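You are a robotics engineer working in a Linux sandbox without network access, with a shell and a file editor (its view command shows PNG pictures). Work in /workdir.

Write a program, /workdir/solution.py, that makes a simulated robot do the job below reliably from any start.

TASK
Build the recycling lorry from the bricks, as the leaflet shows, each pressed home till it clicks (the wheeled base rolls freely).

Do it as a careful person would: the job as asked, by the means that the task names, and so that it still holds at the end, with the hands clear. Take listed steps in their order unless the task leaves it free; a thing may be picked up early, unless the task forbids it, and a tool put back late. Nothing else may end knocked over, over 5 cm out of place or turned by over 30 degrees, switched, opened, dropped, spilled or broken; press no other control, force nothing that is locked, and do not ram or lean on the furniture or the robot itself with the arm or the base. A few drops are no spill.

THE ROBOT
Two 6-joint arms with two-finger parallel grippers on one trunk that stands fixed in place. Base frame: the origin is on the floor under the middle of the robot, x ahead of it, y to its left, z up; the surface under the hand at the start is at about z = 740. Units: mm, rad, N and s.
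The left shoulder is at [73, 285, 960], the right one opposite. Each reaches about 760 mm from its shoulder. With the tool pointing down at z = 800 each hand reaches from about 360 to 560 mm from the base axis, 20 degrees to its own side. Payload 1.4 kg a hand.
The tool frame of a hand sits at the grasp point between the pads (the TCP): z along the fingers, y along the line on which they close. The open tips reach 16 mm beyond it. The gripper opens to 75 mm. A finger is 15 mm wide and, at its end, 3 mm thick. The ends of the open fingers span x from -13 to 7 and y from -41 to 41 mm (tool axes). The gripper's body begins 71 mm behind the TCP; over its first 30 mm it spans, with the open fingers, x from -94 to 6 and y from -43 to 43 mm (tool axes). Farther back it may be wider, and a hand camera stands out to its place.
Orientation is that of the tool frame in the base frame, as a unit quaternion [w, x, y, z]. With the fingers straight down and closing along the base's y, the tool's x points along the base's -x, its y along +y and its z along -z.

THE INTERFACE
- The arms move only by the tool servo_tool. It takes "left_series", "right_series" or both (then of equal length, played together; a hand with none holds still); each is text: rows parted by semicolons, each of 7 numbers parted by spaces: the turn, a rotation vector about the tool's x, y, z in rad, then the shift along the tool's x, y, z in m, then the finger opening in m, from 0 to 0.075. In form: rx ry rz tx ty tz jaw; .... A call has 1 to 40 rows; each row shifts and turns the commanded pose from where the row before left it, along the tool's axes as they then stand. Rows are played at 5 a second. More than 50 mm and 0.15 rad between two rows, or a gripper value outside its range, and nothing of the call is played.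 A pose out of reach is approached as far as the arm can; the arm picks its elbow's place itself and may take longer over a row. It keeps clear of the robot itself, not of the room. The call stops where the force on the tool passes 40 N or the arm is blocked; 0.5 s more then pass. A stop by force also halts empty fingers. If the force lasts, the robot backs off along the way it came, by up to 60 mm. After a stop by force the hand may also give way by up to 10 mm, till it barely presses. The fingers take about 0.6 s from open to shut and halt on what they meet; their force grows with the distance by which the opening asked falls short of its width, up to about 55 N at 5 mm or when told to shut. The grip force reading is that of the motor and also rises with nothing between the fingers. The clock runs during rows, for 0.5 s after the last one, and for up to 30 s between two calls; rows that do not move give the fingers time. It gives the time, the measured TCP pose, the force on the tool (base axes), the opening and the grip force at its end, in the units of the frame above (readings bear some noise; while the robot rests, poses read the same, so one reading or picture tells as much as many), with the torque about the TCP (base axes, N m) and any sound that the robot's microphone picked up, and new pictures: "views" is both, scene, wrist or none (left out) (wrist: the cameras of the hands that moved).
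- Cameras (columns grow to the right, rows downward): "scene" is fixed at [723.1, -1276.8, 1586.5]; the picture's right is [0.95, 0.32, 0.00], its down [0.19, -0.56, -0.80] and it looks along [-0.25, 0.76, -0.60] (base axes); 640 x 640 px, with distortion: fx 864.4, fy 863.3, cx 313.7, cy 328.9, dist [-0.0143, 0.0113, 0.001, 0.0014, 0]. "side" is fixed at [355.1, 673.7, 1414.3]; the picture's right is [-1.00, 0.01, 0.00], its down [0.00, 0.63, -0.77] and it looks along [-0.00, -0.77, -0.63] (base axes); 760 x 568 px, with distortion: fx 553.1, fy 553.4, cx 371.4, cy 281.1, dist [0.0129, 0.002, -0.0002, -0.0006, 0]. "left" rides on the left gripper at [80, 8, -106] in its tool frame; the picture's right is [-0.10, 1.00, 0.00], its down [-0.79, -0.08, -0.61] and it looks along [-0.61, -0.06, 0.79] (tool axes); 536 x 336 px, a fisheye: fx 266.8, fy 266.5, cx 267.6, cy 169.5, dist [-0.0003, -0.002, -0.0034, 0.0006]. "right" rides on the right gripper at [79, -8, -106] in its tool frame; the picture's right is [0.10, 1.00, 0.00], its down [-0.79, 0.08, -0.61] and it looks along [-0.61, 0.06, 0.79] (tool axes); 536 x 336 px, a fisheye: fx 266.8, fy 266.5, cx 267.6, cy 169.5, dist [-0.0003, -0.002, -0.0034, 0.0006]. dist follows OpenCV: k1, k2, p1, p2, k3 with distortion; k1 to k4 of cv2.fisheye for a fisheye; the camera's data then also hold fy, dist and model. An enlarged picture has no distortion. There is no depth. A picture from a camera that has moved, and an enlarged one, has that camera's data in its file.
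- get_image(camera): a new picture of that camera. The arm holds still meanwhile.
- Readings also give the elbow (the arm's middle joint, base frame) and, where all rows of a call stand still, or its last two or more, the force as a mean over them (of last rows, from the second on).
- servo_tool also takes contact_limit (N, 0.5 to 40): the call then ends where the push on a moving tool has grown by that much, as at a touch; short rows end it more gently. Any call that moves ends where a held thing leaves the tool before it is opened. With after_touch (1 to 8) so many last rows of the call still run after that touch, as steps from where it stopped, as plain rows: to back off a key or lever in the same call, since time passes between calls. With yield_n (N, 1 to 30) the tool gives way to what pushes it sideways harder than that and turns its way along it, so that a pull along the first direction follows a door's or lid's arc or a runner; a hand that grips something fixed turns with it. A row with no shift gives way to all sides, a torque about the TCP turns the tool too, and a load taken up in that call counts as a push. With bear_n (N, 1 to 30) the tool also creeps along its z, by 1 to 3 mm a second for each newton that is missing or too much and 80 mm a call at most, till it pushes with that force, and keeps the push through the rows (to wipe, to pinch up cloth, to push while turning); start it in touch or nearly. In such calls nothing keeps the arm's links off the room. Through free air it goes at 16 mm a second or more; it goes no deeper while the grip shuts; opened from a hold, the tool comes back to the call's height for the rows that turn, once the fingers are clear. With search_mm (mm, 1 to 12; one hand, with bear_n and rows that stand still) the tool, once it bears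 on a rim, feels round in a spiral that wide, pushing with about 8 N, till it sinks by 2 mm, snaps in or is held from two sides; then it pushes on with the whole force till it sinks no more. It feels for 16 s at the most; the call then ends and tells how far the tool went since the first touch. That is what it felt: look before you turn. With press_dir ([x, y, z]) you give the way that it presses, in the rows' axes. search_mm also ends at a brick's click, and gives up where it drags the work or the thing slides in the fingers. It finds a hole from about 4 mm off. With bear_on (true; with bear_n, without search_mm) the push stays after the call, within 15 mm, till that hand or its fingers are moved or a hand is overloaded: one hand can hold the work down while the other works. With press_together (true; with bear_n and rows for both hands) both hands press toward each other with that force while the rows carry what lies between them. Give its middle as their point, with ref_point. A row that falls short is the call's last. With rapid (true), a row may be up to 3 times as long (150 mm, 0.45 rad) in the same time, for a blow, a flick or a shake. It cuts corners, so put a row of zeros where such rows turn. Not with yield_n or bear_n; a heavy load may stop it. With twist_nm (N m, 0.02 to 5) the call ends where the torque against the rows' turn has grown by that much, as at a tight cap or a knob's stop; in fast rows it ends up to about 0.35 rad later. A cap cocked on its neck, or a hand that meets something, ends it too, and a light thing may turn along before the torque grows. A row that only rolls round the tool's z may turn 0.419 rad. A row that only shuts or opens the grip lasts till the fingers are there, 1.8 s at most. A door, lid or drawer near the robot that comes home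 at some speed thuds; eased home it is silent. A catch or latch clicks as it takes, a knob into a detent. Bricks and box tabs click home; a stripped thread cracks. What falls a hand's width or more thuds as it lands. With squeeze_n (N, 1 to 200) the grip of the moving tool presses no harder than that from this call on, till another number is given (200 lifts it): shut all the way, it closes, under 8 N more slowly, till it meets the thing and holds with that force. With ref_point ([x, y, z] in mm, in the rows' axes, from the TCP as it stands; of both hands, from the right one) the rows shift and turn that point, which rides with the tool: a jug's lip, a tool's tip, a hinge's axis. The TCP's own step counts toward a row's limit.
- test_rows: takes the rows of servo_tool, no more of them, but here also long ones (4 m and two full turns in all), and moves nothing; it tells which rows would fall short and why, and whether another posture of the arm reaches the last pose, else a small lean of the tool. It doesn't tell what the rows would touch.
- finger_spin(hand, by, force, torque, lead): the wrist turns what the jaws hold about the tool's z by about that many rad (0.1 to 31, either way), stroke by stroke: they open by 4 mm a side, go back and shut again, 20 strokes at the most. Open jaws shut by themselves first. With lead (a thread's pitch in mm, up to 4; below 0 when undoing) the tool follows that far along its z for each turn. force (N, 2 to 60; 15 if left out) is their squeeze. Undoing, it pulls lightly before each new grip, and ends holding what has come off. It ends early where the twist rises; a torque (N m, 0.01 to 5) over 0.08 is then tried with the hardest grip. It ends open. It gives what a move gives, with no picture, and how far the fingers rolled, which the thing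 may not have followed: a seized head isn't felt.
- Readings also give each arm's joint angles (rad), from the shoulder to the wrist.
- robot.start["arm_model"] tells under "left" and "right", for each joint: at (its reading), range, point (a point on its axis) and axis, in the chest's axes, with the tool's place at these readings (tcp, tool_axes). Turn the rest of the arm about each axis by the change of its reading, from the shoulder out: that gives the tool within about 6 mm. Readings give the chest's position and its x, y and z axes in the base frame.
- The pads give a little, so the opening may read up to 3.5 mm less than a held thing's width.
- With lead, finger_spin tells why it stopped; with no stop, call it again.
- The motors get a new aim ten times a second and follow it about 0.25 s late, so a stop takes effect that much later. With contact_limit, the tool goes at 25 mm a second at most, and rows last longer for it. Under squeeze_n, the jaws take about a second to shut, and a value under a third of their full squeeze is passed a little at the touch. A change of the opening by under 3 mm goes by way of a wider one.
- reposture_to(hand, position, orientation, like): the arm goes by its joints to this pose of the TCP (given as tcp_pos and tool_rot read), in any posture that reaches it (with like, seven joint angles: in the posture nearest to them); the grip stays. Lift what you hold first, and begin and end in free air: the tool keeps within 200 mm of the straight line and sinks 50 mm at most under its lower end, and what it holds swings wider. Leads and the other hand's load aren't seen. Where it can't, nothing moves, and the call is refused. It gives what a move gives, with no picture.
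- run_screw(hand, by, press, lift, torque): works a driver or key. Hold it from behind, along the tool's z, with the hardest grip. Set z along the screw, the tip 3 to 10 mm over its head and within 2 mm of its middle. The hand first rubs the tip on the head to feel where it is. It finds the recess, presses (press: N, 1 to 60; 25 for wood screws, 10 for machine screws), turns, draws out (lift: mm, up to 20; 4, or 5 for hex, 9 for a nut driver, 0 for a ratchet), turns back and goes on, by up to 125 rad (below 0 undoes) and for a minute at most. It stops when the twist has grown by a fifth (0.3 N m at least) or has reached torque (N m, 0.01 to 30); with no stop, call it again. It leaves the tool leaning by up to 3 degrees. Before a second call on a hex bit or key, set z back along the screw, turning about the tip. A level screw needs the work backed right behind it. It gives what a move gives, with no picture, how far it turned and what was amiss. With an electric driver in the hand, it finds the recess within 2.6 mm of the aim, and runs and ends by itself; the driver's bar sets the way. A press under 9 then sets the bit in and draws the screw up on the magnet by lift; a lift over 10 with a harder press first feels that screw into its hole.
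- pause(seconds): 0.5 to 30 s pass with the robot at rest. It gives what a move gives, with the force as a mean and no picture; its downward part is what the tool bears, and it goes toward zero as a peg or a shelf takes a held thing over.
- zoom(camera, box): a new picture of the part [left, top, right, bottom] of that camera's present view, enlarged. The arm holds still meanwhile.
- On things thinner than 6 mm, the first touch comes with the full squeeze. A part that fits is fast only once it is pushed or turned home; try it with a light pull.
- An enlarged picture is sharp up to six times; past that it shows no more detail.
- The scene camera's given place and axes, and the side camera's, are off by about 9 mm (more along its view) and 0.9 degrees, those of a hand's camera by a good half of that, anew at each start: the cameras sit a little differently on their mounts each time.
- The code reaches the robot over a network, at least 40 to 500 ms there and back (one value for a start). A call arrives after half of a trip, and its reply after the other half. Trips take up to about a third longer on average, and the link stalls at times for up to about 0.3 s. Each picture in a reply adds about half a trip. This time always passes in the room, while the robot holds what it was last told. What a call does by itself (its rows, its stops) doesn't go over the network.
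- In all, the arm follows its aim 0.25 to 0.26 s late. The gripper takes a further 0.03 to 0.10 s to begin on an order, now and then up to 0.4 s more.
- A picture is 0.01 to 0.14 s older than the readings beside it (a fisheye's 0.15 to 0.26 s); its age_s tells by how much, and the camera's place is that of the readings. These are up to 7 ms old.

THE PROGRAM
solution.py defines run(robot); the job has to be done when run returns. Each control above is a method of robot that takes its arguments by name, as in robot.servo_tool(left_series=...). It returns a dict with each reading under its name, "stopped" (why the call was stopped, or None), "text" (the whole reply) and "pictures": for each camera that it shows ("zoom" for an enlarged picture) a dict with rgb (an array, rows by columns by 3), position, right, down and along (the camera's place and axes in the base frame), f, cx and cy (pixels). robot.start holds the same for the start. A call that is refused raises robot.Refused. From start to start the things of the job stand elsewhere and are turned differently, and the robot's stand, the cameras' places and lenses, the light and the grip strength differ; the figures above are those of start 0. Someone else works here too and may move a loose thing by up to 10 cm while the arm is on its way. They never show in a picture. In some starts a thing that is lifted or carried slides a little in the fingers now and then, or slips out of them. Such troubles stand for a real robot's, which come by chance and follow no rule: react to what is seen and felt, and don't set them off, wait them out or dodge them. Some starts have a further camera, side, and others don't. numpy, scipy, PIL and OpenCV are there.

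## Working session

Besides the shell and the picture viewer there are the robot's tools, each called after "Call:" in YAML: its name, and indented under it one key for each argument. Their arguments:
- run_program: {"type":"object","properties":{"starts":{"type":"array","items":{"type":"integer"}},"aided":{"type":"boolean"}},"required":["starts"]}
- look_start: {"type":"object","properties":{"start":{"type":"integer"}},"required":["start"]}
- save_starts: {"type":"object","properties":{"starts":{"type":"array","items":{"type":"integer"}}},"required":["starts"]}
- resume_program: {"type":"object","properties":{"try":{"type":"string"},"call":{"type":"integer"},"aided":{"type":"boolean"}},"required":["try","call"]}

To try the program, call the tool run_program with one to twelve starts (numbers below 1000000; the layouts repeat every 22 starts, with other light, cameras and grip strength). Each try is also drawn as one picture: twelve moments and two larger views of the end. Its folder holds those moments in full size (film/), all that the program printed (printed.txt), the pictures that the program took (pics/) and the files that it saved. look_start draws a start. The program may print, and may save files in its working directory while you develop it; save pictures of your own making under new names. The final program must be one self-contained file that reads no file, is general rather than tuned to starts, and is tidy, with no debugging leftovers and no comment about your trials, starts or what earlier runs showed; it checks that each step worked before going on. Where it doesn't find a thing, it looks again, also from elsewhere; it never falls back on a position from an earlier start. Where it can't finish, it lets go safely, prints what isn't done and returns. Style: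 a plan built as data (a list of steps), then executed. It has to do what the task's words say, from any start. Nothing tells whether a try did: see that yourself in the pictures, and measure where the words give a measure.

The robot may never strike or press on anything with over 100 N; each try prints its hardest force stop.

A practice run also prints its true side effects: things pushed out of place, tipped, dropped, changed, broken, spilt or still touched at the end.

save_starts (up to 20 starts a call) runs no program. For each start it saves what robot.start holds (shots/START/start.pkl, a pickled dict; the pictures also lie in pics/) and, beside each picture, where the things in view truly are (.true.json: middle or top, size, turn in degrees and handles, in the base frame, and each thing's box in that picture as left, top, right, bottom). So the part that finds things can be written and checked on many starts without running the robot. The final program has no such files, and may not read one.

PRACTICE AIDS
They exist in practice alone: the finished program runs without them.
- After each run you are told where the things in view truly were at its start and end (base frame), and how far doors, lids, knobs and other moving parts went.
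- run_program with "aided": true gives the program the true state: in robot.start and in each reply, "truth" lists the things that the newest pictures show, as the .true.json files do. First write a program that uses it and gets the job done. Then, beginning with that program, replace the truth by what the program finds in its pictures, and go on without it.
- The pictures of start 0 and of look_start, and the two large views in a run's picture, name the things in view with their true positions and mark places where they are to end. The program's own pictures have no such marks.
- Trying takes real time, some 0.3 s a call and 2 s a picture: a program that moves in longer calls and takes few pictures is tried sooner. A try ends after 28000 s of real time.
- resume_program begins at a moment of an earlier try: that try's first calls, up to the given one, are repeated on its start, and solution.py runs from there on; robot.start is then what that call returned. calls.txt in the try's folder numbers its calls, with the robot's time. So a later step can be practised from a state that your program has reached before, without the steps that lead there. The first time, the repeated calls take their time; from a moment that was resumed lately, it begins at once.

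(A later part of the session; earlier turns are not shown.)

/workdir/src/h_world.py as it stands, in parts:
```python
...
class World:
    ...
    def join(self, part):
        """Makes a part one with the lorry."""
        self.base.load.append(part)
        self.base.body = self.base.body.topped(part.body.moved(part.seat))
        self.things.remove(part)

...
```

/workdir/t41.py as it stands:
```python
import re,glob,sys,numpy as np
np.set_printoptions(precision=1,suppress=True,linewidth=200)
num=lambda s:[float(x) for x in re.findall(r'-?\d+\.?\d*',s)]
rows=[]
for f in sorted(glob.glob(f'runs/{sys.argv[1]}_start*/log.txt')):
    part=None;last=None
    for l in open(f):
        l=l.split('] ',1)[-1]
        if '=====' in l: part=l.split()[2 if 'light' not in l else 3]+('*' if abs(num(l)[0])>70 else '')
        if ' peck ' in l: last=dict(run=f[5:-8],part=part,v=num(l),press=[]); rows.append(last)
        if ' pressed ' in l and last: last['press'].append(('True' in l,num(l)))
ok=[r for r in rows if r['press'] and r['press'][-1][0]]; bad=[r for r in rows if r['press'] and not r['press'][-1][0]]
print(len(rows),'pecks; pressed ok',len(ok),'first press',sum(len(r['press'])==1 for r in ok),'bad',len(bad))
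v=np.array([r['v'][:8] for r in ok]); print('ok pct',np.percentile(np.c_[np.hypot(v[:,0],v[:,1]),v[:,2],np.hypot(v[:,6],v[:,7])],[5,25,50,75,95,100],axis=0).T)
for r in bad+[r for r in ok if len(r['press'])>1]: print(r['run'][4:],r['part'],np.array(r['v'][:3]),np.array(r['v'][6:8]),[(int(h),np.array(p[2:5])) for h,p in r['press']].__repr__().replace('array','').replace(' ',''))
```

```bash
cd /workdir; grep -n "=====\|pop\|DONE\|pressed again\|verify\|TROUBLE\|seating" runs/025_start119/log.txt | cut -c1-150 | sed 's/  */ /g'
```

```text
154:[12] ===== green brick 48.0 32.0 [465.2 87.2 749. ] yaw 107.5 up [ 0. -0.] cpu 60 wall 586
184:[25] DONE home True 1 off berth [ 1.96 -1.24 1.14] [ 0.6 0.3 -0. ]
185:[25] ===== red brick 16.0 32.0 [ 413.2 -143.1 749. ] yaw 146.9 up [ 0. -0.] cpu 64 wall 720
209:[35] robot: ['heard: click, pop, click']
213:[36] DONE home True 2 off berth [ 5.61 -1.3 1.04] [ 0.6 -0.1 0.2]
214:[36] ===== yellow brick -16.0 32.0 [469.5 -6. 749. ] yaw -150.0 up [0. 0.] cpu 66 wall 856
241:[46] DONE home True 3 off berth [ 6.36 -1.99 1.12] [0.5 0.1 0. ]
242:[46] ===== blue brick -48.0 32.0 [391.4 -18.4 749.1] yaw 47.4 up [-0.7 -0. ] cpu 69 wall 966
259:[53] DONE home True 4 off berth [ 6.22 -1.36 0.81] [0.6 0. 0.1]
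260:[53] ===== white brick 80.0 32.0 [372.2 206.2 745.2] yaw 131.1 up [-10.2 11.9] cpu 71 wall 1039
290:[65] DONE home True 5 off berth [ 5.17 -2.6 0.89] [ 0.2 -0.1 0.3]
291:[65] ===== black brick -80.0 32.0 [423.9 -76. 749. ] yaw 94.7 up [ 0.1 -0. ] cpu 74 wall 1211
326:[81] DONE home False 5 off berth [13.07 1. 1.14] [0.5 0.2 2.2]
330:[83] verify [0.14 0.15 0.58] [0.9 0.2 0.2]
335:[85] pressed again the black brick 5
340:[87] pressed again the blue brick 5
345:[89] pressed again the yellow brick 5
348:[90] robot: ['heard: pop, click']
351:[91] pressed again the red brick 5
354:[92] robot: ['heard: pop, click']
357:[93] pressed again the green brick 5
362:[95] pressed again the white brick 5
363:[95] ===== green brick 48.0 51.2 [603.2 202.2 747.6] yaw 0.3 up [-0. 17.8] cpu 88 wall 1894
391:[107] DONE home True 6 off berth [15.25 -0.86 0.66] [0.1 0.2 2.2]
392:[107] ===== red brick 16.0 51.2 [517.8 254.7 739.1] yaw 117.1 up [-0. -0.1] cpu 92 wall 2008
426:[123] robot: ['heard: click, pop']
431:[125] DONE home False 6 off berth [22.94 -1.22 1.14] [0.2 0.4 2.6]
435:[127] verify [ 0.2 -0.34 0.04] [ 0.3 -0.2 -0. ]
441:[129] pressed again the red brick 7
442:[129] ===== yellow brick -16.0 51.2 [ 451.5 -546. 749. ] yaw -30.0 up [0. 0.] cpu 101 wall 2284
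459:[136] DONE home True 8 off berth [23. -0.66 0.52] [0.3 0.2 2.3]
460:[136] ===== blue brick -48.0 51.2 [615.5 39.3 748.9] yaw 137.6 up [ 0. -0.] cpu 105 wall 2366
492:[150] DONE home True 9 off berth [23.1 -0.59 0.76] [0.6 0.1 2.5]
493:[150] ===== light blue brick 80.0 51.2 [372.2 52.1 748.3] yaw 149.1 up [-15.2 0.6] cpu 110 wall 2516
510:[157] DONE home True 10 off berth [22.66 -2.17 0.21] [ 0.1 -0.2 2.5]
511:[157] ===== orange slope -80.0 51.2 [ 549.6 -460.7 749. ] yaw 100.4 up [ 0. -0.] cpu 112 wall 2589
529:[165] DONE home True 11 off berth [22.7 -1.55 1.66] [ 0.8 -0.6 2.5]
530:[165] ===== grey tile 48.0 70.4 [ 367.5 -450.2 747.4] yaw 36.2 up [-15.1 -1.2] cpu 115 wall 2652
560:[178] DONE home True 12 off berth [22.94 -0.94 1.28] [0.1 0.5 2.2]
561:[178] ===== grey tile 16.0 70.4 [625.1 -30.9 749. ] yaw 163.2 up [0. 0.] cpu 119 wall 2777
601:[196] DONE home True 13 off berth [18.58 1.71 1.12] [0.5 0.5 1.7]
602:[196] ===== grey tile -16.0 70.4 [ 549.3 -541.4 749. ] yaw 130.2 up [ 0. -0.] cpu 124 wall 2953
613:[201] TROUBLE the fingers did not get down beside the part
638:[212] DONE home True 14 off berth [19.45 1.91 0.79] [0.6 0.3 1.8]
639:[212] ===== grey tile -48.0 70.4 [ 353.5 -527.4 743.4] yaw 67.7 up [-11.3 0.1] cpu 130 wall 3109
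677:[230] DONE home False 14 off berth [21.18 3.66 1.6 ] [2.2 0.3 2.2]
683:[233] verify [-0.11 -0.93 3.21] [-2.3 -0.1 0.1]
718:[250] DONE home False 14 off berth [16.78 3.23 1.09] [0.9 0.3 2. ]
724:[253] verify [ 0.2 -0.03 -0.52] [ 0.6 0.2 -0. ]
732:[256] pressed again the grey tile 15
733:[256] ===== white plate 80.0 70.4 [361.2 126.1 745.5] yaw 24.2 up [-11.5 0. ] cpu 155 wall 3592
769:[272] DONE home True 16 off berth [ 4.38 -0.18 1.86] [-0. 0.1 1.9]
770:[272] ===== orange bar 88.0 76.80000000000001 [ 562.9 -364.6 748.9] yaw 76.4 up [ 0. -0.] cpu 160 wall 3730
773:[273] TROUBLE the grip has to be planned anew
776:[274] TROUBLE the grip has to be planned anew
807:[288] DONE home True 17 off berth [0.56 0.84 1.46] [0.3 0.4 1.9]
812:[290] pressed again the orange bar 17
815:[291] robot: ['heard: pop']
819:[292] pressed again the grey tile 16
822:[293] robot: ['heard: pop']
826:[294] pressed again the grey tile 15
832:[296] pressed again the grey tile 15
841:[300] pressed again the grey tile 15
848:[303] pressed again the orange slope 15
```

```bash
cd /workdir; sed -n '291,362p;415,441p' runs/025_start119/log.txt | sed 's/  */ /g; s/\[ /[/g; s/ \]/]/g' | grep -v "trim\|slots" | cut -c1-150
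```

```text
[65] ===== black brick -80.0 32.0 [423.9 -76. 749.] yaw 94.7 up [0.1 -0.] cpu 74 wall 1211
[65] direct inf
[65] unreached right 0.2 [424. -77.1 771.] yaw -85.3 up [-1. 11.9]
[65] shift with right 0.0 0.1 width 32.0 48.0 tool z [-0. -0.21 -0.98]
[66] sight 14 0.77 [0.58 0.79 0.11] [-0.1 0. 0.1]
[67] sight 5 0.6 [-1.11 -1.18 -0.6] [-0. 0.2 -0.2]
[67] at grip [-1.04 2.42 0.97] force [-1.6 -0.5 -0.2]
[68] sight 5 0.61 [0.71 0.64 -0.3] [0. -0.1 0.1]
[68] at grip [0.35 -1.61 -0.99] force [1.3 0.7 0.9]
[69] held 0.51 [-1.45 -0.61 0.13] [0.5 -0.1 0.9] opening 30.7
[69] put 0.0 [433.5 -42. 749.] yaw 120.0 up [0. 0.]
[69] direct 0.0
[70] sight 14 0.85 [1.84 2.33 -1.58] [0.3 0.2 -0.1]
[71] sight 5 0.76 [-0.17 0.03 0.7] [0.2 0.2 0.1]
[71] at grip [-1.04 -0.07 -1.2] force [-0.9 -0.8 0.4]
[72] held 0.66 [-0.46 0.97 0.14] [-0.1 0.8 0.7] opening 46.7
[72] tips [0.19 -0.05 4.43] lean 13
[73] cmp 0.54 0.79 held [0.24 0.06 -0.2] [0.2 0.2 -0.] lorry [0.12 -2.39 1.] [0.1 0.3 0.1]
[74] cmp 0.48 0.79 held [-0.83 -0.66 0.49] [-1.4 0.5 -1.5] lorry [1.7 1.75 -0.03] [0.4 -0. 0.1]
[75] cmp 0.49 0.78 held [-0.29 0.09 0.17] [0.3 0.1 0.3] lorry [-0.39 0.29 -0.83] [0.2 0. 0.3]
[75] peck [-0.71 -0.24 3.81] [0.2 0.4 0.2] level [-1.39 -0.34] rolled 1.1 drift [-0.74 1.34 0.] [0.3 -0.2 -0.1] F [-1.2 -0.1 2.6]
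[76] cmp 0.47 0.78 held [1.3 0.68 -0.75] [1.4 -0.8 1.3] lorry [-0.3 0.13 1.18] [-0.2 -0.4 1.5]
[76] pressed 35 0 False [0.89 0.3 -0.04] [1.8 -0. 0.] F [2. -0.9 3.]
[77] cmp 0.49 0.78 held [-0.77 -0.43 0.27] [-0.8 0.9 -0.6] lorry [0.11 -0.06 0.17] [-0.1 -1. -0.3]
[77] pressed 35 12 False [0.01 -0.08 0.05] [1.1 1.9 -0.2] F [-1. 0.5 3.6]
[78] cmp 0.51 0.79 held [-0.11 0.06 0.15] [0.2 -0.1 0.2] lorry [-0.03 0.05 0.03] [0.1 0. -0.]
[78] pressed 35 16 False [-0.07 -0.06 0.15] [1.2 1.8 -0.1] F [2.1 0.5 1.8]
[79] cmp 0.5 0.78 held [1.35 0.51 -0.71] [0.6 -1. 0.5] lorry [-0.1 0. 0.01] [0.2 -0. -0.]
[79] pressed 35 20 False [1.35 0.45 -0.68] [1.7 0.8 0.4] F [-6.3 0.3 1.1]
[80] cmp 0.48 0.77 held [-1.21 -0.48 0.66] [-0.6 1. -0.5] lorry [0.02 0.04 0.12] [0. 0.1 -0.1]
[80] pressed 35 24 False [0.13 -0.1 -0.14] [1.1 1.7 0.1] F [0.2 -0.1 1.6]
[81] sight 6 0.8 [10.66 1.37 0.5] [-0.1 -0.1 -0.]
[81] DONE home False 5 off berth [13.07 1. 1.14] [0.5 0.2 2.2]
[82] sight 14 0.77 [1.34 -1.29 -0.14] [-0.1 -0.1 0.1]
[83] sight 5 0.83 [0.14 0.15 0.58] [0.9 0.2 0.2]
[83] verify [0.14 0.15 0.58] [0.9 0.2 0.2]
[84] sight 14 0.75 [0.13 0.6 0.26] [0.2 0.1 0.2]
[85] sight 6 0.8 [-1.15 0.16 -0.21] [-0.1 -0.2 0.1]
[85] pressed again the black brick 5
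[86] sight 14 0.79 [0.51 -0.73 -0.5] [-0.1 0.2 -0.]
[87] sight 6 0.8 [-1.36 1.2 0.86] [0.2 -0. 0.1]
[87] pressed again the blue brick 5
[88] sight 14 0.8 [0.68 -1.34 -1.06] [-0.4 0.2 -0.]
[89] sight 6 0.82 [-2.1 0.61 1.22] [0.1 -0.1 0.1]
[89] pressed again the yellow brick 5
[90] sight 14 0.82 [0.06 -0.02 -1.46] [-0.2 0.2 -0.3]
[90] robot: ['heard: pop, click']
[91] sight 6 0.84 [-1.35 -0.41 1.02] [-0. -0.1 0.4]
[91] pressed again the red brick 5
[92] sight 14 0.84 [0.36 0.12 -1.46] [-0. 0. -0.1]
[92] robot: ['heard: pop, click']
[93] sight 6 0.87 [-0.41 -0.4 1.61] [-0.1 0.1 0.2]
[93] pressed again the green brick 5
[94] sight 14 0.81 [-0.87 -0.49 -0.69] [0. -0.5 -0.]
[95] sight 6 0.83 [3.84 -0.13 0.64] [-0.1 0.2 -0.2]
[95] pressed again the white brick 5
[118] peck [-0.51 -1.67 4.7] [-0.6 0.2 -0.5] level [-0.38 -1.66] rolled 1.8 drift [-1.03 1.28 0.] [0.5 -0.2 0.1] F [1.2 -0.3 4.3]
[119] cmp 0.74 0.74 held [0.07 0.21 -0.11] [0.5 0.1 0.4] lorry [-0.19 0.21 -0.55] [-0. -0. 0.1]
[119] peck [-0.35 -0.27 4.13] [0.3 0.1 0.4] level [-0.72 -0.33] rolled 1.3 drift [-0.54 0.7 0.] [0.3 -0.1 -0.1] F [-1.7 -0.6 2.7]
[120] cmp 0.73 0.74 held [0.58 0.12 -0.32] [0.2 -0.4 0.3] lorry [-0.04 -0.12 1.31] [-0.2 0.2 0.3]
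[120] pressed 35 0 False [0.26 -0.03 0.44] [0.7 -0.5 0.3] F [4.7 0.3 2.1]
[121] cmp 0.71 0.75 held [0.01 0.01 0.04] [0.1 -0. 0.1] lorry [-0.04 -0. -0.06] [-0.1 0.4 0.1]
[121] pressed 35 12 False [0.31 -0.02 0.32] [1. -0.9 0.3] F [-0.7 0. 3.3]
[122] cmp 0.74 0.75 held [-0.02 0. 0.02] [-0. -0. 0.] lorry [-0.04 0.01 -0.13] [-0. 0.1 0.1]
[122] pressed 35 16 False [0.33 -0.03 0.32] [1. -1.1 0.3] F [-0.9 -0.7 2.3]
[123] cmp 0.71 0.74 held [0.09 0. -0.02] [0. -0.2 0.] lorry [0.07 0.02 -0.09] [0.3 -0.4 0.]
[123] pressed 35 20 False [0.35 -0.05 0.23] [0.7 -0.9 0.3] F [-1.4 -0.3 3.1]
[123] robot: ['heard: click, pop']
[124] cmp 0.73 0.74 held [-0.01 -0.02 0.07] [-0.1 -0.1 -0.] lorry [0.05 0.03 -0.11] [0. -0. 0.1]
[124] pressed 35 24 False [0.29 -0.1 0.29] [0.5 -1. 0.2] F [-1.8 -0.6 3.3]
[125] sight 6 0.84 [0.33 0.05 0.78] [0.1 0.1 0.1]
[125] DONE home False 6 off berth [22.94 -1.22 1.14] [0.2 0.4 2.6]
[126] sight 14 0.81 [0.98 -0.54 0.32] [-0.2 -0. -0.]
[127] sight 5 0.85 [0.2 -0.34 0.04] [0.3 -0.2 -0.]
[127] verify [0.2 -0.34 0.04] [0.3 -0.2 -0.]
[128] sight 14 0.79 [-0.39 0.23 -0.09] [0.3 -0.1 -0.1]
[128] robot: ['heard: click']
[129] sight 6 0.83 [0.49 0.49 -0.64] [0.2 -0.1 0.2]
[129] pressed again the red brick 7
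```

```bash
cd /workdir; sed -n '655,732p;790,900p' runs/025_start119/log.txt | sed 's/  */ /g; s/\[ /[/g; s/ \]/]/g' | grep -v "trim\|slots" | cut -c1-150
```

```text
[220] sight 5 0.74 [0.17 -0.29 -0.18] [0.2 -0.1 -0.]
[220] at grip [1.72 0.53 1.87] force [-0.5 -0.9 0.1]
[221] held 0.88 [-0.49 -1.09 0.37] [0. 0.1 0.1] opening 46.4
[221] tips [1.52 -0.13 2.26] lean 12
[222] cmp 0.92 0.62 held [-0.1 0.04 -0.19] [0.1 0.4 0.1] lorry [-2.65 -1.05 0.97] [0.4 0.3 -0.2]
[223] cmp 0.88 0.63 held [0.01 -0.02 -0.01] [-0.1 0.1 -0.1] lorry [0.58 0.39 0.87] [0.5 0.4 0.2]
[224] cmp 0.8 0.53 held [-0.13 -0.02 0.04] [0.1 0.3 0.] lorry [-2.28 -0.92 1.32] [1.9 -0.7 0.3]
[224] peck [1.93 0.36 3.05] [-1.9 0.7 -0.3] level [1.05 0.28] rolled 0.1 drift [-0.64 0.86 0.] [0.3 -0. 0.] F [-1.1 -0.2 3.5]
[225] cmp 0.81 0.51 held [0.06 -0.06 0.14] [-0.5 -1.8 -0.2] lorry [-0.39 -0.18 0.91] [-0.8 0.5 -0.7]
[225] pressed 35 0 False [2.37 0.5 0.79] [-1.5 -1.7 0.2] F [1.7 0.7 1.8]
[226] cmp 0.79 0.52 held [0.07 -0.02 0.07] [-0.1 -0.8 -0.] lorry [0.13 0.13 0.54] [-0.4 0.2 -0.4]
[226] pressed 35 12 False [2.3 0.37 -0.06] [-1.2 -2.7 0.6] F [-3.5 0.3 1.6]
[227] cmp 0.78 0.53 held [-0.17 0.11 0.77] [0.5 4.6 0.4] lorry [0.97 0.59 0.19] [0.6 0.8 0.4]
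[227] pressed 35 16 False [1.12 -0.1 0.52] [-1.4 1.1 0.6] F [4. -0.7 2.6]
[228] cmp 0.79 0.55 held [-0.13 -0.03 0.2] [-0.1 0.4 -0.1] lorry [0.83 0.36 -1.75] [0.5 0.5 0.4]
[228] pressed 35 20 False [0.13 -0.47 2.22] [-2. 1. 0.1] F [3.9 1.5 2.8]
[229] cmp 0.8 0.57 held [0.03 0.03 0.09] [0.2 0.1 0.2] lorry [0.39 0.29 -1.66] [-0.6 -0. -0.3]
[229] pressed 35 24 False [-0.22 -0.76 2.85] [-1.2 1.1 0.5] F [2.7 -0.5 4.]
[230] sight 6 0.59 [0.37 -0.59 0.27] [1.2 -0.4 -0.]
[230] DONE home False 14 off berth [21.18 3.66 1.6] [2.2 0.3 2.2]
[231] sight 14 0.6 [1.12 1.19 -0.36] [0.9 0.1 0.2]
[232] sight 30 0.6 [1.02 0.97 0.] [0.8 0. 0.2]
[233] sight 5 0.93 [-0.11 -0.93 3.21] [-2.3 -0.1 0.1]
[233] verify [-0.11 -0.93 3.21] [-2.3 -0.1 0.1]
[233] direct 0.0
[234] sight 14 0.91 [0.35 -0.46 -0.36] [-0.1 0.1 -0.]
[235] sight 5 0.78 [-0.08 0.74 -0.05] [1.2 -0.6 0.9]
[235] at grip [1.14 0.32 1.2] force [0.3 -0.3 -0.3]
[236] sight 5 0.78 [-0.78 0.24 0.37] [-1.3 0.1 -1.3]
[236] at grip [0.44 0.71 -0.64] force [-2.8 0.1 -0.4]
[237] held 0.84 [0.18 -0.32 -0.14] [0.6 0.7 0.8] opening 46.7
[237] tips [0.2 -0.15 0.27] lean 13
[238] cmp 0.88 0.59 held [0.27 0.14 -0.25] [0.3 -0.4 0.4] lorry [-0.12 0.2 0.29] [0.1 0.1 -0.1]
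[239] cmp 0.85 0.61 held [-0.09 -0.06 0.06] [-0.2 0.1 -0.2] lorry [0.24 0.21 0.11] [-1. 0.4 -0.1]
[240] cmp 0.82 0.56 held [-0.18 -0.06 0.1] [-0.2 0.3 -0.2] lorry [-1.75 -0.43 -0.68] [0.1 -0.1 0.]
[240] peck [0.75 -1.16 5.28] [-0.4 0.1 -0.2] level [1.43 -1.07] rolled -0.2 drift [-0.64 0.86 0.] [0.3 -0. 0.] F [3. -1.1 5.8]
[241] cmp 0.8 0.59 held [-0.18 -0.09 0.1] [-0.2 0.2 -0.1] lorry [-0.96 0.2 -0.53] [-0.2 0. -0.1]
[241] peck [-0.27 -0.19 2.87] [0.1 0. -0.] level [-1.24 -0.33] rolled 0.5 drift [-0.14 0.48 0.] [0.2 0. -0.] F [1. -0.5 3.6]
[242] cmp 0.79 0.58 held [0.01 0.02 0.] [0.2 -0. 0.1] lorry [-0.05 -0.07 -1.42] [0.4 -0. 0.]
[242] pressed 35 0 False [-0.21 -0.08 2.86] [-0.2 0. 0.] F [-0.5 -0.4 0.6]
[243] cmp 0.79 0.57 held [-0.03 -0.02 0.05] [-0.1 0. -0.1] lorry [0.13 0.19 -1.59] [-0.5 -0.4 -0.1]
[243] pressed 35 12 False [-0.36 -0.32 3.07] [0.2 0.5 0.1] F [-0.5 0. 1.6]
[244] cmp 0.76 0.58 held [0.16 0.12 -0.16] [0.4 -0. 0.4] lorry [-0.69 -0.42 -0.95] [-0.1 -0.1 0.1]
[244] peck [-0.03 1.43 2.19] [0.7 -0.3 0.2] level [-1.02 1.31] rolled 0.9 drift [-0.58 0.37 0.] [0.2 0. -0.1] F [-0.1 -0.2 3.]
[245] cmp 0.9 0.59 held [-0.26 -0.12 0.32] [-0.8 0. -0.6] lorry [-0.06 0.2 1.88] [0.3 -0.1 0.2]
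[245] pressed 35 0 False [-0.23 1.11 -0.47] [-0.4 -0.2 -0.6] F [-1.3 0.2 1.9]
[246] cmp 0.69 0.6 held [-0.01 0.02 -0.16] [0.2 0.5 0.2] lorry [0.03 0.04 -0.02] [-0.3 0.1 0.1]
[246] pressed 35 12 False [-0.27 1.09 -0.61] [0.2 0.3 -0.5] F [-3.6 -0.5 1.4]
[247] cmp 0.9 0.6 held [0.45 -0.03 0.53] [-0.3 -2.2 -0.1] lorry [0. -0.01 0.1] [-0. 0.2 0.1]
[247] pressed 35 16 False [0.18 1.06 -0.18] [-0.1 -2.1 -0.7] F [-5. 1. 0.7]
[248] cmp 0.92 0.52 held [-0.07 -0.02 0.29] [-0.5 -0.4 0.1] lorry [-0.95 -0.61 1.94] [0.1 -0.6 0.3]
[248] pressed 35 20 False [1.04 1.64 -1.84] [-0.7 -2. -0.8] F [1.1 -0.3 1.]
[249] cmp 0.93 0.59 held [-0.04 -0.23 1.27] [-1.5 -0.7 -0.3] lorry [1.13 0.61 -0.62] [-0.1 -0.8 0.]
[249] pressed 35 24 False [-0.17 0.81 0.05] [-2.1 -1.8 -1.2] F [-1.4 0. 1.4]
[250] sight 6 0.63 [-0.18 -1.47 -0.55] [-1.2 -0.5 -0.6]
[250] DONE home False 14 off berth [16.78 3.23 1.09] [0.9 0.3 2.]
[251] sight 14 0.59 [-0.78 0.31 0.9] [1.8 0.1 0.4]
[252] sight 30 0.59 [-0.74 -1.68 1.13] [-0.5 -0. -0.1]
[253] sight 5 0.95 [0.2 -0.03 -0.52] [0.6 0.2 -0.]
[253] verify [0.2 -0.03 -0.52] [0.6 0.2 -0.]
[254] sight 14 0.62 [-0.31 -0.04 -0.3] [0. 0. -0.2]
[254] robot: ['heard: click']
[255] sight 6 0.47 [-6.83 2. -4.54] [1.1 -0.1 0.6]
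[256] sight 30 0.66 [-10.84 1.36 -1.98] [0.4 -0.1 0.4]
[256] pressed again the grey tile 15
[281] peck [2.26 0.73 3.73] [1.3 -1.1 1.6] level [1.47 0.61] rolled -1.0 drift [-1.28 0.94 0.] [-0. 0.2 -0.5] F [1.4 0.8 3.8]
[282] cmp 0.76 0.86 held [-0.76 -0.3 0.45] [-0.7 0.3 -0.5] lorry [-1.09 0.07 -0.51] [0.2 0.1 0.1]
[282] peck [-1.15 1.16 3.51] [-0.5 0.5 -0.6] level [-2.11 1.07] rolled -1.2 drift [-0.76 1.15 0.] [0.4 -0.2 -0.1] F [1.1 1. 3.6]
[283] cmp 0.74 0.85 held [0.23 0.06 -0.08] [-0.1 -0.1 -0.3] lorry [0.59 -0.41 -0.78] [0.3 0.1 0.1]
[283] peck [0.32 1.01 3.8] [0.2 -0.2 -0.1] level [-0.41 0.92] rolled 0.5 drift [-1.46 1.52 0.] [0.2 -0. -0.3] F [0.8 0.6 3.6]
[284] cmp 0.77 0.86 held [0.22 0.12 -0.14] [0.6 0. 0.5] lorry [0.02 0.04 -1.91] [-0. -0. -0.]
[284] pressed 14 0 False [0.52 1.08 3.67] [0.8 -0.2 0.5] F [0. 0.7 3.1]
[285] cmp 0.73 0.86 held [-0.44 -0.16 0.32] [-0.5 -0.2 -0.2] lorry [0.96 0.05 -0.9] [0.2 0.2 -0.1]
[285] peck [-0.34 0.36 3.54] [-0.3 -0.3 0.1] level [-1.31 0.24] rolled 0.7 drift [-1.6 1.85 0.] [0.3 -0.1 -0.3] F [-1.7 -1.3 2.7]
[286] cmp 0.73 0.85 held [-0.16 -0.15 0.2] [-0.1 -0.3 -0.1] lorry [-0.08 -0.05 -1.68] [-0.1 -0. -0.]
[286] pressed 14 0 False [-0.42 0.25 3.65] [-0.3 -0.6 0.] F [1.4 0.5 1.7]
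[287] cmp 0.73 0.86 held [0. 0.01 0.02] [0.1 -0. 0.1] lorry [0.05 0.02 -1.88] [-0.1 0.1 -0.1]
[287] pressed 18 0 False [-0.48 0.24 3.72] [-0.1 -0.8 0.2] F [-1.8 -1.1 2.9]
[287] robot: ['heard: click']
[287] pressed 22 8 True [-0.48 0.24 1.86] [-0.1 -0.8 0.2] F [-5.2 -0.1 -0.7]
[288] sight 6 0.84 [0.56 0.68 0.2] [-0.1 -0.2 -0.4]
[288] DONE home True 17 off berth [0.56 0.84 1.46] [0.3 0.4 1.9]
[289] sight 14 0.83 [0.97 0.46 -0.1] [0.1 -0.2 0.1]
[290] sight 6 0.84 [-1.63 -1.25 0.7] [-0.3 0.3 -0.1]
[290] pressed again the orange bar 17
[291] sight 14 0.78 [-0.22 -0.12 -0.13] [-0.5 0.1 -0.1]
[291] robot: ['heard: pop']
[292] sight 6 0.8 [-30.82 1.36 -0.66] [0.8 0.2 -0.1]
[292] pressed again the grey tile 16
[293] sight 14 0.69 [1.5 -0.31 -0.13] [-0.1 -0.2 0.1]
[293] robot: ['heard: pop']
[294] sight 6 0.73 [-22.32 -4.65 1.61] [-4.2 0.1 -0.1]
[294] pressed again the grey tile 15
[295] sight 14 0.63 [1.38 4.36 -1.51] [3.9 -0.4 0.2]
[296] sight 6 0.57 [-13.77 1.36 -0.68] [0.3 0.8 -0.]
[296] pressed again the grey tile 15
[297] sight 14 0.62 [-1.24 0.41 -2.36] [-0. -0.7 -0.1]
[298] sight 30 0.61 [-1.48 -1.11 -0.04] [-0.2 -0.6 -0.1]
[299] sight 6 0.3 [-7.47 4.86 -3.37] [2.7 -0.2 0.3]
[300] sight 30 0.57 [-16.34 1.64 1.53] [2.1 0.8 1.8]
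[300] pressed again the grey tile 15
[301] sight 14 0.61 [2.51 -1.77 -1.51] [-1.8 -0.4 -1.4]
[302] sight 30 0.61 [2.45 -1.64 -1.27] [-1.8 -0.4 -1.4]
[303] sight 6 0.66 [3.15 0.17 0.06] [-0.2 -0.5 -0.]
[303] pressed again the orange slope 15
[303] end cpu 184 wall 4204 rss 170
```

```bash
cd /workdir; cat > t45.py <<'E'
import sys,glob,re,collections
for run in sorted(glob.glob(f'runs/{sys.argv[1]}_*')):
    out=[];cur=None
    for l in open(run+'/log.txt'):
        if '=====' in l:
            w=l.split('=====')[1].split(); cur=[(w[0][:3]+w[1][:2]), '']; out.append(cur)
        elif cur is None: continue
        elif ' peck ' in l: cur[1]+='.'
        elif 'pressed again' in l: cur[1]+='A'
        elif ' pressed ' in l: cur[1]+='P' if 'True' in l else 'p'
        elif 'TROUBLE' in l: cur[1]+='!'
        if 'heard' in l and 'pop' in l: cur[1]+='('+''.join(x[0] for x in re.findall('click|pop|thud',l))+')'
    print(run[-3:],' '.join(f'{a}:{b}' for a,b in out))
E
python3 t45.py 025; python3 t41.py 025 | tail -30
```

```text
110 grebr:..P redbr:...pP yelbr:.P blubr:.P whibr:.p.pp.p.pp.pP blabr:.pppP grebr:.pp..P redbr:.pP yelbr:.P blubr:..pP ligbl:.P orasl:..P greti:!.p.P greti:!!!!!
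111 grebr:..ppp(cp)p(cpcpc)P redbr:..p.....pP yelbr:.ppP blubr:.P whibr:...P blabr:.P grebr:...pp.ppP redbr:.pp..pP yelbr:.pP blubr:.P ligbl:.ppppP orasl:.P greti:...p...P greti:.pp.......ppP greti:.P greti:...P whipl:.pP oraba:...p...ppP
113 grebr:....P redbr:.P yelbr:..pp...P blubr:.pp..P whibr:.P blabr:.P grebr:.pP redbr:..pP yelbr:.P blubr:.P ligbl:.p.p.pp.P orasl:...pP greti:..pp.pp.ppP greti:..p...p.pP greti:..P greti:!.P whipl:.P oraba:.p..p.p.P
116 grebr:....ppP redbr:....P yelbr:..P blubr:.P whibr:..P blabr:.P grebr:..P redbr:.pP yelbr:.P blubr:!.P ligbl:..P orasl:.....P greti:!!..P greti:.P greti:.P greti:.P whipl:.......P oraba:.P
119 grebr:..pP redbr:.p.pp(cpc)P yelbr:...P blubr:.P whibr:...P blabr:.pppppAAA(pc)A(pc)AA grebr:.pP redbr:.p..pppp(cp)pA yelbr:.P blubr:.ppP ligbl:.P orasl:. greti:.P greti:..pP greti:!..P greti:.ppppp..pp.pppppA whipl:.P oraba:!!....p.ppPA(p)A(p)AAAA
120 grebr:.ppppP(p)A redbr:.p.pP yelbr:.pppP blubr:..pp.pppP whibr:...P blabr:.P grebr:.P redbr:..pP yelbr:.pP blubr:.P ligbl:...P orasl:.P greti:.!!..!...........!.!.!!!.!.!.!.!!.!!!
123 grebr:
124 grebr:..P redbr:.ppP yelbr:.pp..P blubr:.p..pP whibr:..P blabr:...P grebr:.pp.pp.P redbr:..P yelbr:..P blubr:..pP ligbl:.......P orasl:..p...P greti:!!
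128 grebr:.P redbr:...P yelbr:...P blubr:!.P whibr:...P blabr:.P grebr:.pp....P redbr:...P yelbr:.P blubr:.P ligbl:.P orasl:.pppP greti:..pP greti:..........P greti:.P greti:!!!!!!!!!!!!
131 grebr:.P redbr:..ppppP yelbr:.....ppP blubr:..ppP whibr:...P blabr:..ppP grebr:..P redbr:!!!!!!!!!!!!!!!!
start111 brick* [-0.3  0.1  3.1] [0.5 0.1] [(0,([-0.8,-0.1,0.6])),(0,([-0.8,-0.1,-0.2])),(0,([-0.7,-0.1,-0.3])),(0,([-0.7,-0.1,-0.4])),(1,([-0.7,-0.1,-0.4]))]
start111 tile [-0.1  0.4  3.6] [-0.8  0.3] [(0,([0.,0.1,0.4])),(0,([-0.3,0.1,-0.1])),(1,([-0.3,0.1,-0.1]))]
start111 plate* [-0.2  0.1  2.9] [0.7 0.1] [(0,([-0.5,-0.1,0.1])),(1,([-0.5,-0.1,0.1]))]
start111 bar* [0.2 1.2 2.8] [-0.8  1.1] [(0,([0.,1.1,3.])),(0,([1.2,0.3,-0.9])),(1,([1.2,0.3,-0.9]))]
start113 brick [-0.4 -0.   3.5] [-1.3 -0.1] [(0,([0.,-0.,0.2])),(1,([0.,-0.,0.1]))]
start113 brick [-0.7 -0.   4.4] [-0.8 -0. ] [(0,([0.6,0.1,-0.2])),(1,([0.6,0.1,-0.2]))]
start113 slope* [-0.5  0.2  3.7] [0.5 0.2] [(0,([-1.2,-1.,0.1])),(1,([-1.2,-1.,0.1]))]
start113 tile [0.8 0.5 4.2] [1.2 0.5] [(0,([0.8,0.6,2.8])),(0,([-0.1,0.2,0.7])),(1,([-0.1,0.2,0.3]))]
start113 tile [-0.1 -0.   3.4] [-1.  -0.1] [(0,([0.1,0.1,0.7])),(1,([0.1,0.1,0.4]))]
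start116 brick [1.  0.1 4.4] [0.9 0.1] [(0,([1.,0.1,4.4])),(0,([0.2,-0.1,0.6])),(1,([0.2,-0.1,0.3]))]
start116 brick [0.2 0.5 4.6] [0.2 0.5] [(0,([0.2,0.7,4.5])),(1,([0.2,0.7,2.2]))]
start119 brick [-0.1 -0.2  3.9] [-0.6 -0.3] [(0,([0.1,-0.2,0.6])),(1,([0.1,-0.2,0.3]))]
start119 brick [-0.1 -0.3  3.7] [-0.9 -0.4] [(0,([0.6,0.1,0.1])),(0,([0.6,0.1,-0.])),(1,([0.6,0.1,-0.]))]
start119 brick [-0.4 -0.1  3.6] [-1.2 -0.2] [(0,([-0.3,-0.2,0.3])),(1,([-0.3,-0.2,0.1]))]
start119 brick [ 0.5 -0.   3. ] [-0.4 -0.2] [(0,([0.6,0.,-0.2])),(0,([0.8,0.1,-0.4])),(1,([0.8,0.1,-0.4]))]
start119 tile [-0.3  0.   3.4] [-1.2 -0.1] [(0,([-1.6,-0.3,-0.8])),(1,([-1.6,-0.3,-0.8]))]
start120 brick [-1.1  0.2  5.1] [-0.7  0.2] [(0,([-0.4,-0.4,1.])),(1,([-0.4,-0.4,0.5]))]
start120 brick [-0.2 -0.4  4. ] [-0.7 -0.5] [(0,([0.8,0.,0.3])),(0,([0.7,0.,-0.1])),(0,([0.8,-0.,-0.2])),(1,([0.8,-0.,-0.2]))]
start120 brick [0.4 0.1 2.6] [-0.5  0. ] [(0,([1.,0.1,-0.4])),(0,([1.,0.2,-0.6])),(0,([0.9,0.1,-0.6])),(1,([0.9,0.1,-0.6]))]
start120 brick [-0.4 -0.3  4.2] [-0.7 -0.4] [(0,([1.2,0.3,-0.1])),(1,([1.2,0.3,-0.1]))]
start120 brick [-0.5  0.2  4.6] [-0.5  0.2] [(0,([-0.4,0.3,4.4])),(1,([-0.4,0.3,2.2]))]
start124 brick [-0.2 -0.1  3.7] [-0.8 -0.1] [(0,([0.8,-0.1,0.6])),(0,([0.8,-0.1,-0.1])),(1,([0.8,-0.1,-0.1]))]
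start124 brick [-0.   0.9  4.3] [-0.3  0.8] [(0,([-0.2,0.5,4.1])),(1,([-0.2,0.5,2.]))]
start124 brick [ 0.4 -0.2  3.1] [-0.6 -0.2] [(0,([0.9,0.1,0.])),(1,([0.9,0.1,0.]))]
start128 slope* [-0.8 -0.4  4.3] [-1.1 -0.4] [(0,([-0.8,-0.2,4.2])),(0,([0.1,0.1,0.2])),(0,([0.,0.1,0.2])),(1,([0.,0.1,0.1]))]
start128 tile [ 0.3 -0.1  3.2] [1.3 0. ] [(0,([0.1,-0.,0.])),(1,([0.1,-0.,0.]))]
start131 brick [-0.5 -0.5  4.5] [-0.6 -0.5] [(0,([0.8,0.1,0.7])),(0,([0.9,0.1,0.2])),(0,([0.9,0.1,0.1])),(0,([0.9,-0.,-0.2])),(1,([0.9,-0.,-0.2]))]
start131 brick [-0.8  0.7  5.3] [-0.2  0.8] [(0,([-0.8,0.6,5.1])),(0,([1.1,0.1,-0.3])),(1,([1.1,0.1,-0.3]))]
start131 brick [0.2 0.1 3.1] [-0.6  0. ] [(0,([0.9,0.,-0.2])),(0,([0.8,-0.1,-0.3])),(1,([0.8,-0.1,-0.3]))]
start131 brick* [-0.7 -0.   3.5] [-1.6 -0.1] [(0,([1.5,-0.,-2.1])),(0,([0.9,-0.,-1.])),(1,([0.9,-0.,-1.]))]
```

```bash
cd /workdir; sed -n '511,529p' runs/025_start119/log.txt | sed 's/  */ /g; s/\[ /[/g; s/ \]/]/g' | grep -v "trim\|slots" | cut -c1-150; ls runs/025_start119; head -c 600 runs/025_start119/calls.txt; grep -c . runs/025_start119/calls.txt; tail -5 runs/025_start119/printed.txt | cut -c1-400
```

```text
[157] ===== orange slope -80.0 51.2 [549.6 -460.7 749.] yaw 100.4 up [0. -0.] cpu 112 wall 2589
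[157] direct 1.0
[158] sight 14 0.83 [-3.29 -1.36 0.96] [-0.3 0.5 -0.1]
[159] sight 5 0.79 [1.18 -0.42 -0.07] [0. -0.4 -0.]
[159] at grip [2.27 0.33 2.41] force [0.9 -0.5 0.8]
[160] sight 5 0.78 [0.07 0.81 -0.49] [0. -0. 0.]
[160] at grip [0.34 1.43 -0.01] force [-3.4 1.2 -0.2]
[161] held 0.7 [0.05 -0.63 0.2] [-0. 0.1 0.1] opening 46.7
[161] tips [0.6 0.03 6.05] lean -20
[162] cmp 0.68 0.8 held [-0.1 -0.01 -0.2] [-0. -1. 0.] lorry [-0.88 -0.88 0.82] [0.4 -0.1 0.2]
[163] cmp 0.69 0.78 held [-0.66 -0.28 0.59] [-0.6 2.8 0.7] lorry [-0.53 -0.43 0.02] [-0.2 0.2 -0.1]
[163] robot: ['heard: click']
[164] cmp 0.73 0.79 held [0.62 0.85 0.35] [1.5 -0.3 -1.8] lorry [-0.66 0.88 -0.63] [0.2 0. 0.1]
[164] peck [-1.48 -0.77 4.98] [1.4 -0.5 -1.9] level [-1.92 -0.81] rolled 0.8 drift [0.99 1.38 0.] [0.3 0.1 0.1] F [-0.2 -0.5 3.7]
[165] sight 6 0.73 [0.77 0.23 0.84] [0.5 -0.6 -0.1]
[165] DONE home True 11 off berth [22.7 -1.55 1.66] [0.8 -0.6 2.5]
calls.txt
cmp
dbg
film
film.png
log.txt
pics
printed.txt
solution.py
1 3.6 s servo_tool
2 5.6 s servo_tool
3 5.7 s zoom
4 7.5 s servo_tool
5 7.5 s zoom
6 9.2 s servo_tool
7 9.2 s zoom
8 12.1 s servo_tool
9 13.9 s servo_tool
10 14.0 s zoom
11 15.6 s servo_tool
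12 15.7 s zoom
13 17.3 s servo_tool
14 17.3 s zoom
15 18.1 s test_rows
16 19.7 s servo_tool
17 19.8 s get_image
18 20.7 s zoom
19 21.3 s zoom
20 21.5 s zoom
21 22.1 s zoom
22 22.3 s zoom
23 22.5 s zoom
24 22.8 s zoom
25 23.0 s zoom
26 23.5 s zoom
27 24.0 s zoom
28 24.5 s test_rows
29 27.5 s servo_tool
30 27.6 s get_image
31 28.4 s zoom
32 28.7 s zoom
33 29.4 s zoom
34 29.6 s zoom
35 30.2 s zoom
36 30.4 s z1057
Stopped: 3 of the parts were not heard to click home.
Not done: inspect
```

```bash
cd /workdir; ls shots | head -30 | tr '\n' ' '; f=$(ls shots/*/pics/*scene*.true.json | head -1); head -c 900 $f; echo; ls exp; cat dev.py; grep -n "sight right\|sight left\|^.0. thing\|berth" runs/025_start119/log.txt | head -32 | cut -c1-120| sed 's/  */ /g'
```

```text
0 1 10 11 12 13 14 15 16 17 18 19 2 20 21 3 4 5 6 7 8 9 {"time_s": 0.0, "things": [{"name": "dark grey wheeled base", "centre": [448.0, -276.0, 767.0], "size": [192.0, 74.0, 36.0], "yaw": -108.0, "tilt": 0, "foot_top_z": [749.0, 785.0], "box": [293, 310, 390, 391]}, {"name": "blue two-by-three brick", "centre": [333.0, 296.0, 752.0], "size": [48.0, 32.0, 23.0], "yaw": 35.0, "tilt": 0, "foot_top_z": [740.0, 763.0], "box": [355, 177, 382, 196]}, {"name": "yellow two-by-three brick", "centre": [294.0, -305.0, 761.0], "size": [48.0, 32.0, 23.0], "yaw": -124.0, "tilt": 0, "foot_top_z": [749.0, 772.0], "box": [224, 331, 261, 362]}, {"name": "red two-by-three brick", "centre": [349.0, -89.0, 761.0], "size": [48.0, 32.0, 23.0], "yaw": 79.0, "tilt": 0, "foot_top_z": [749.0, 772.0], "box": [305, 267, 334, 295]}, {"name": "green two-by-three brick", "centre": [356.0, 92.0, 761.0], "size": [48.0, 32.0, 23.0], "yaw": -116.0, "tilt": 0, "foot_top_z": [749.
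common.py
dbg.py
e10.py
e11.py
e12.py
e13.py
e20.py
e3.py
e4.py
e5.py
e6.py
e7.py
e8.py
e9.py
head.py
import sys, json, glob, pickle, time, numpy as np, cv2
for _f in ['/workdir/src/a_geom.py','/workdir/exp/dbg.py']+sorted(glob.glob('/workdir/src/[b-z]_*.py')): exec(compile(open(_f).read(),_f,'exec'))
from mont import mont
np.set_printoptions(precision=2, suppress=True, linewidth=200)
def loadpic(f):
    d=json.load(open(f[:-4]+'.json')); d={k:(np.array(v) if isinstance(v,list) else v) for k,v in d.items()}
    d['rgb']=cv2.imread(f)[...,::-1].copy(); return d
def camT(p):
    R=np.c_[p['right'],p['down'],p['along']]; u,_,v=np.linalg.svd(R); return pose(p['position'],u@v)
def draw(view,items,k=1,im=None):
    im=cv2.resize(view.rgb[...,::-1],None,fx=k,fy=k,interpolation=cv2.INTER_CUBIC) if im is None else im
    for body,T in items:
        e,s=view.support(body,T)
        if not len(e): continue
        px=view.trace(e,T)[0]
        for p,w in zip(px,s): cv2.circle(im,tuple(np.round(((p+.5)*k-.5)*16).astype(int)),14,(0,255,0) if w>.4 else (255,0,255),-1,cv2.LINE_AA,4)
    return im
def fmt(T): return f'{T[:3,3]} yaw {yaw_of(T)/DEG:.1f} up {T[:2,2]/DEG}'
class FakeRobot:
    Refused=Exception
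    def __init__(self,start): self.start=start
def set_arm(arm,pic,strain=0,opening=75):
    arm.angles=arm.aim=arm.chain.solve(camera_pose(pic)@inverse(arm.mount))[0]; arm.strain=strain; arm.opening=opening
def load_survey(run):
    st,out=pickle.load(open(f'/workdir/runs/{run}/survey.pkl','rb'))
    arms={s:Arm(FakeRobot(st),s) for s in ('left','right')}
    for o in out:
        if 'sight' in o: arms[o['side']].sight=o['sight']
    return st,arms,[o for o in out if 'zooms' in o]
def zview(arm,o,z):
    v=View(dict(rgb=cv2.imdecode(z['jpg'],1),f=z['f'],cx=z['cx'],cy=z['cy'])); v.arm,v.angles,v.strain=arm,z['angles'],o['strain']
    v.screens.append((finger_screens(o['opening']).moved(inverse(arm.eye)),1.5)); return v
def oview(arm,o):
    ov=Overview.__new__(Overview); ov.arm,ov.angles,ov.strain,ov.opening,ov.rgb=arm,o['angles'],o['strain'],o['opening'],o['rgb']; return ov
1:[0] sight left 3 [ 1.58 4.34 -2.06]
2:[0] sight right 3 [-0.61 -3.42 -0.84]
101:[0] thing dark grey base 2 1097 [ 574.4 -221.8 749. ] yaw 91.4 up [-0. -0.] [inf]
102:[0] thing blue brick 6 1001 [391.1 -18.3 749.1] yaw 47.4 up [-1. -0.] [21.3]
103:[0] thing yellow brick 5 882 [ 492.8 -246.9 749. ] yaw 103.3 up [ 0. -0.] [24.7]
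104:[0] thing purple brick 5 834 [547.4 -71.8 749. ] yaw 0.1 up [ 0. -0.] [22.8]
105:[0] thing black brick 5 779 [423.1 -75.3 749. ] yaw 94.8 up [ 0.1 -0. ] [18.5]
106:[0] thing red brick 5 717 [ 413.1 -142.8 749. ] yaw 146.9 up [ 0. -0.] [21.7]
107:[0] thing green brick 4 654 [464.9 87.1 749. ] yaw 107.5 up [ 0. -0.] [19.9]
108:[0] thing white plate 4 641 [358.1 129.8 745.9] yaw 24.9 up [-11.5 -0.2] [inf]
109:[0] thing red brick 4 640 [514.5 255.9 739.2] yaw 117.4 up [ 0. -0.1] [18.2]
110:[0] thing light blue brick 4 621 [368.8 54. 748.5] yaw 149.7 up [-15.2 0.4] [13.9]
111:[0] thing yellow brick 3 486 [ 417.6 -236.2 749. ] yaw 159.4 up [-0. -0.] [13.9]
112:[0] thing blue brick 3 484 [612.9 42.5 748.9] yaw 138.1 up [ 0. -0.] [14.8]
113:[0] thing orange bar 3 361 [ 567.2 -356.5 749. ] yaw 77.2 up [ 0. -0.] [inf]
114:[0] thing white brick 2 327 [371.7 206.4 745.5] yaw 131.2 up [-10.1 11.9] [5.6]
115:[0] thing brown brick 2 322 [ 431.8 -401.5 749. ] yaw 1.8 up [ 0. -0.] [6.2]
116:[0] thing grey tile 4 318 [622.4 -25.6 749. ] yaw 163.8 up [0. 0.] [inf]
117:[0] thing orange slope 2 273 [ 551.9 -456.1 749.1] yaw 101.0 up [ 0. -0.] [inf]
118:[0] thing grey tile 2 136 [ 358. -524. 742.8] yaw 68.3 up [-11.4 0.1] [inf]
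119:[0] thing green brick 1 104 [602.4 203.1 747.3] yaw 0.4 up [-0. 17.8] [5.]
120:[0] thing grey tile 1 71 [ 369.5 -447.4 748.3] yaw 36.8 up [-15.2 -1.3] [inf]
121:[0] thing grey tile 1 71 [ 554.6 -535. 749. ] yaw 130.9 up [ 0. -0.] [inf]
124:[1] berth [ 472.5 -255. 749. ] yaw 90.0 up [0. 0.] base [ 573.4 -221.7 748.1] yaw 91.3 up [ 0.1 -0.1]
184:[25] DONE home True 1 off berth [ 1.96 -1.24 1.14] [ 0.6 0.3 -0. ]
213:[36] DONE home True 2 off berth [ 5.61 -1.3 1.04] [ 0.6 -0.1 0.2]
241:[46] DONE home True 3 off berth [ 6.36 -1.99 1.12] [0.5 0.1 0. ]
259:[53] DONE home True 4 off berth [ 6.22 -1.36 0.81] [0.6 0. 0.1]
290:[65] DONE home True 5 off berth [ 5.17 -2.6 0.89] [ 0.2 -0.1 0.3]
326:[81] DONE home False 5 off berth [13.07 1. 1.14] [0.5 0.2 2.2]
391:[107] DONE home True 6 off berth [15.25 -0.86 0.66] [0.1 0.2 2.2]
431:[125] DONE home False 6 off berth [22.94 -1.22 1.14] [0.2 0.4 2.6]
```

Call:
save_starts:
  starts: [119]

```text
shots/119: start.pkl, pics/000_scene.true.json, pics/000_right.true.json, pics/000_left.true.json, pics/000_side.true.json
```

```bash
cd /workdir; ls runs/025_start119/pics | sed -n '1,6p;400,404p'; cat > t46.py <<'E'
import sys,glob,cv2,numpy as np
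run=sys.argv[1]
pics=sorted(glob.glob(f'runs/{run}/pics/*zoom*.png'))
calls=[l.split() for l in open(f'runs/{run}/calls.txt')]
z=[c[0] for c in calls if c[-1]=='zoom']
print(len(pics),len(z))
sm=[cv2.resize(cv2.imread(p),(24,24),interpolation=cv2.INTER_AREA).astype(float) for p in pics]
for n in sys.argv[2:]:
    d=cv2.resize(cv2.imread(f'runs/{run}/dbg/{int(n):03d}.jpg'),(24,24),interpolation=cv2.INTER_AREA).astype(float)
    k=np.argmin([np.median(abs(s-d)) for s in sm]); print(n,pics[k],z[k] if len(z)==len(pics) else '?')
E
python3 t46.py 025_start119 76 80 84 85 124 127 128 249 253 254
```

```text
000_left.json
000_left.png
000_right.json
000_right.png
000_scene.json
000_scene.png
237_zoom.png
240_zoom.json
240_zoom.png
242_zoom.json
242_zoom.png
442 442
76 runs/025_start119/pics/457_zoom.png 550
80 runs/025_start119/pics/466_zoom.png 558
84 runs/025_start119/pics/474_zoom.png 566
85 runs/025_start119/pics/483_zoom.png 569
124 runs/025_start119/pics/622_zoom.png 674
127 runs/025_start119/pics/628_zoom.png 683
128 runs/025_start119/pics/630_zoom.png 686
249 runs/025_start119/pics/955_zoom.png 992
253 runs/025_start119/pics/962_zoom.png 1012
254 runs/025_start119/pics/964_zoom.png 1020
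```

```bash
cd /workdir; sed -i "s|pics=sorted(glob.glob(f'runs/{run}/pics/\*zoom\*.png'))|pics=sorted(glob.glob(f'runs/{run}/pics/*zoom*.png'),key=lambda p:int(p.split('/')[-1].split('_')[0]))|" t46.py; python3 t46.py 025_start119 76 80 84 85 124 127 128 249 253 254; sed -n '478,500p' runs/025_start119/calls.txt | tr '\n' ';'; cat exp/e20.py | head -30
```

```text
442 442
76 runs/025_start119/pics/457_zoom.png 410
80 runs/025_start119/pics/466_zoom.png 418
84 runs/025_start119/pics/474_zoom.png 426
85 runs/025_start119/pics/483_zoom.png 434
124 runs/025_start119/pics/622_zoom.png 566
127 runs/025_start119/pics/628_zoom.png 572
128 runs/025_start119/pics/630_zoom.png 574
249 runs/025_start119/pics/955_zoom.png 889
253 runs/025_start119/pics/962_zoom.png 896
254 runs/025_start119/pics/964_zoom.png 898
478 745.3 s servo_tool;479 749.9 s servo_tool;480 754.4 s servo_tool;481 759.0 s servo_tool;482 760.0 s servo_tool;483 762.0 s servo_tool;484 762.0 s zoom;485 767.0 s servo_tool;486 767.1 s test_rows;487 769.9 s servo_tool;488 769.9 s zoom;489 774.8 s servo_tool;490 774.9 s zoom;491 776.5 s servo_tool;492 778.5 s servo_tool;493 778.6 s zoom;494 778.9 s test_rows;495 782.9 s servo_tool;496 787.2 s servo_tool;497 788.5 s servo_tool;498 790.5 s servo_tool;499 794.7 s servo_tool;500 794.8 s test_rows;@guarded
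def run(robot):
    seed=int(re.findall(r'\d+',os.getcwd())[-1]); rng=np.random.default_rng(seed)
    link=Link(robot); arms=[Arm(link,'left'),Arm(link,'right')]; w=World(arms); sc=Scout(w)
    arm=arms[seed%2]; sc.engage(arm)
    arm.play(way(w,arm,hand_pose([330,arm.sign*200,880])))
    out=[]; t=time.time()
    while len(out)<500 and time.time()-t<200:
        tool=hand_pose([rng.uniform(180,290),arm.sign*rng.uniform(-150,620),rng.choice([742,750,760,800])],rng.uniform(-np.pi,np.pi),rng.uniform(-35,45)*DEG,rng.uniform(-25,25)*DEG)
        q,room=arm.solve(tool)
        if room<0.0: continue
        arm.jaw=rng.choice([35.,64.])
        step=difference(arm.command,arm.chain.links(q)[0])
        text=robot.test_rows(**{arm.side+'_series':' '.join(f'{v:.5f}' for v in (*step[3:],*step[:3]/1e3,arm.jaw/1e3))})['text']
        out.append((arm.side,tool,q,room,arm.jaw,text))
    pickle.dump((robot.start['chest position'],out),open('body.pkl','wb'))
```

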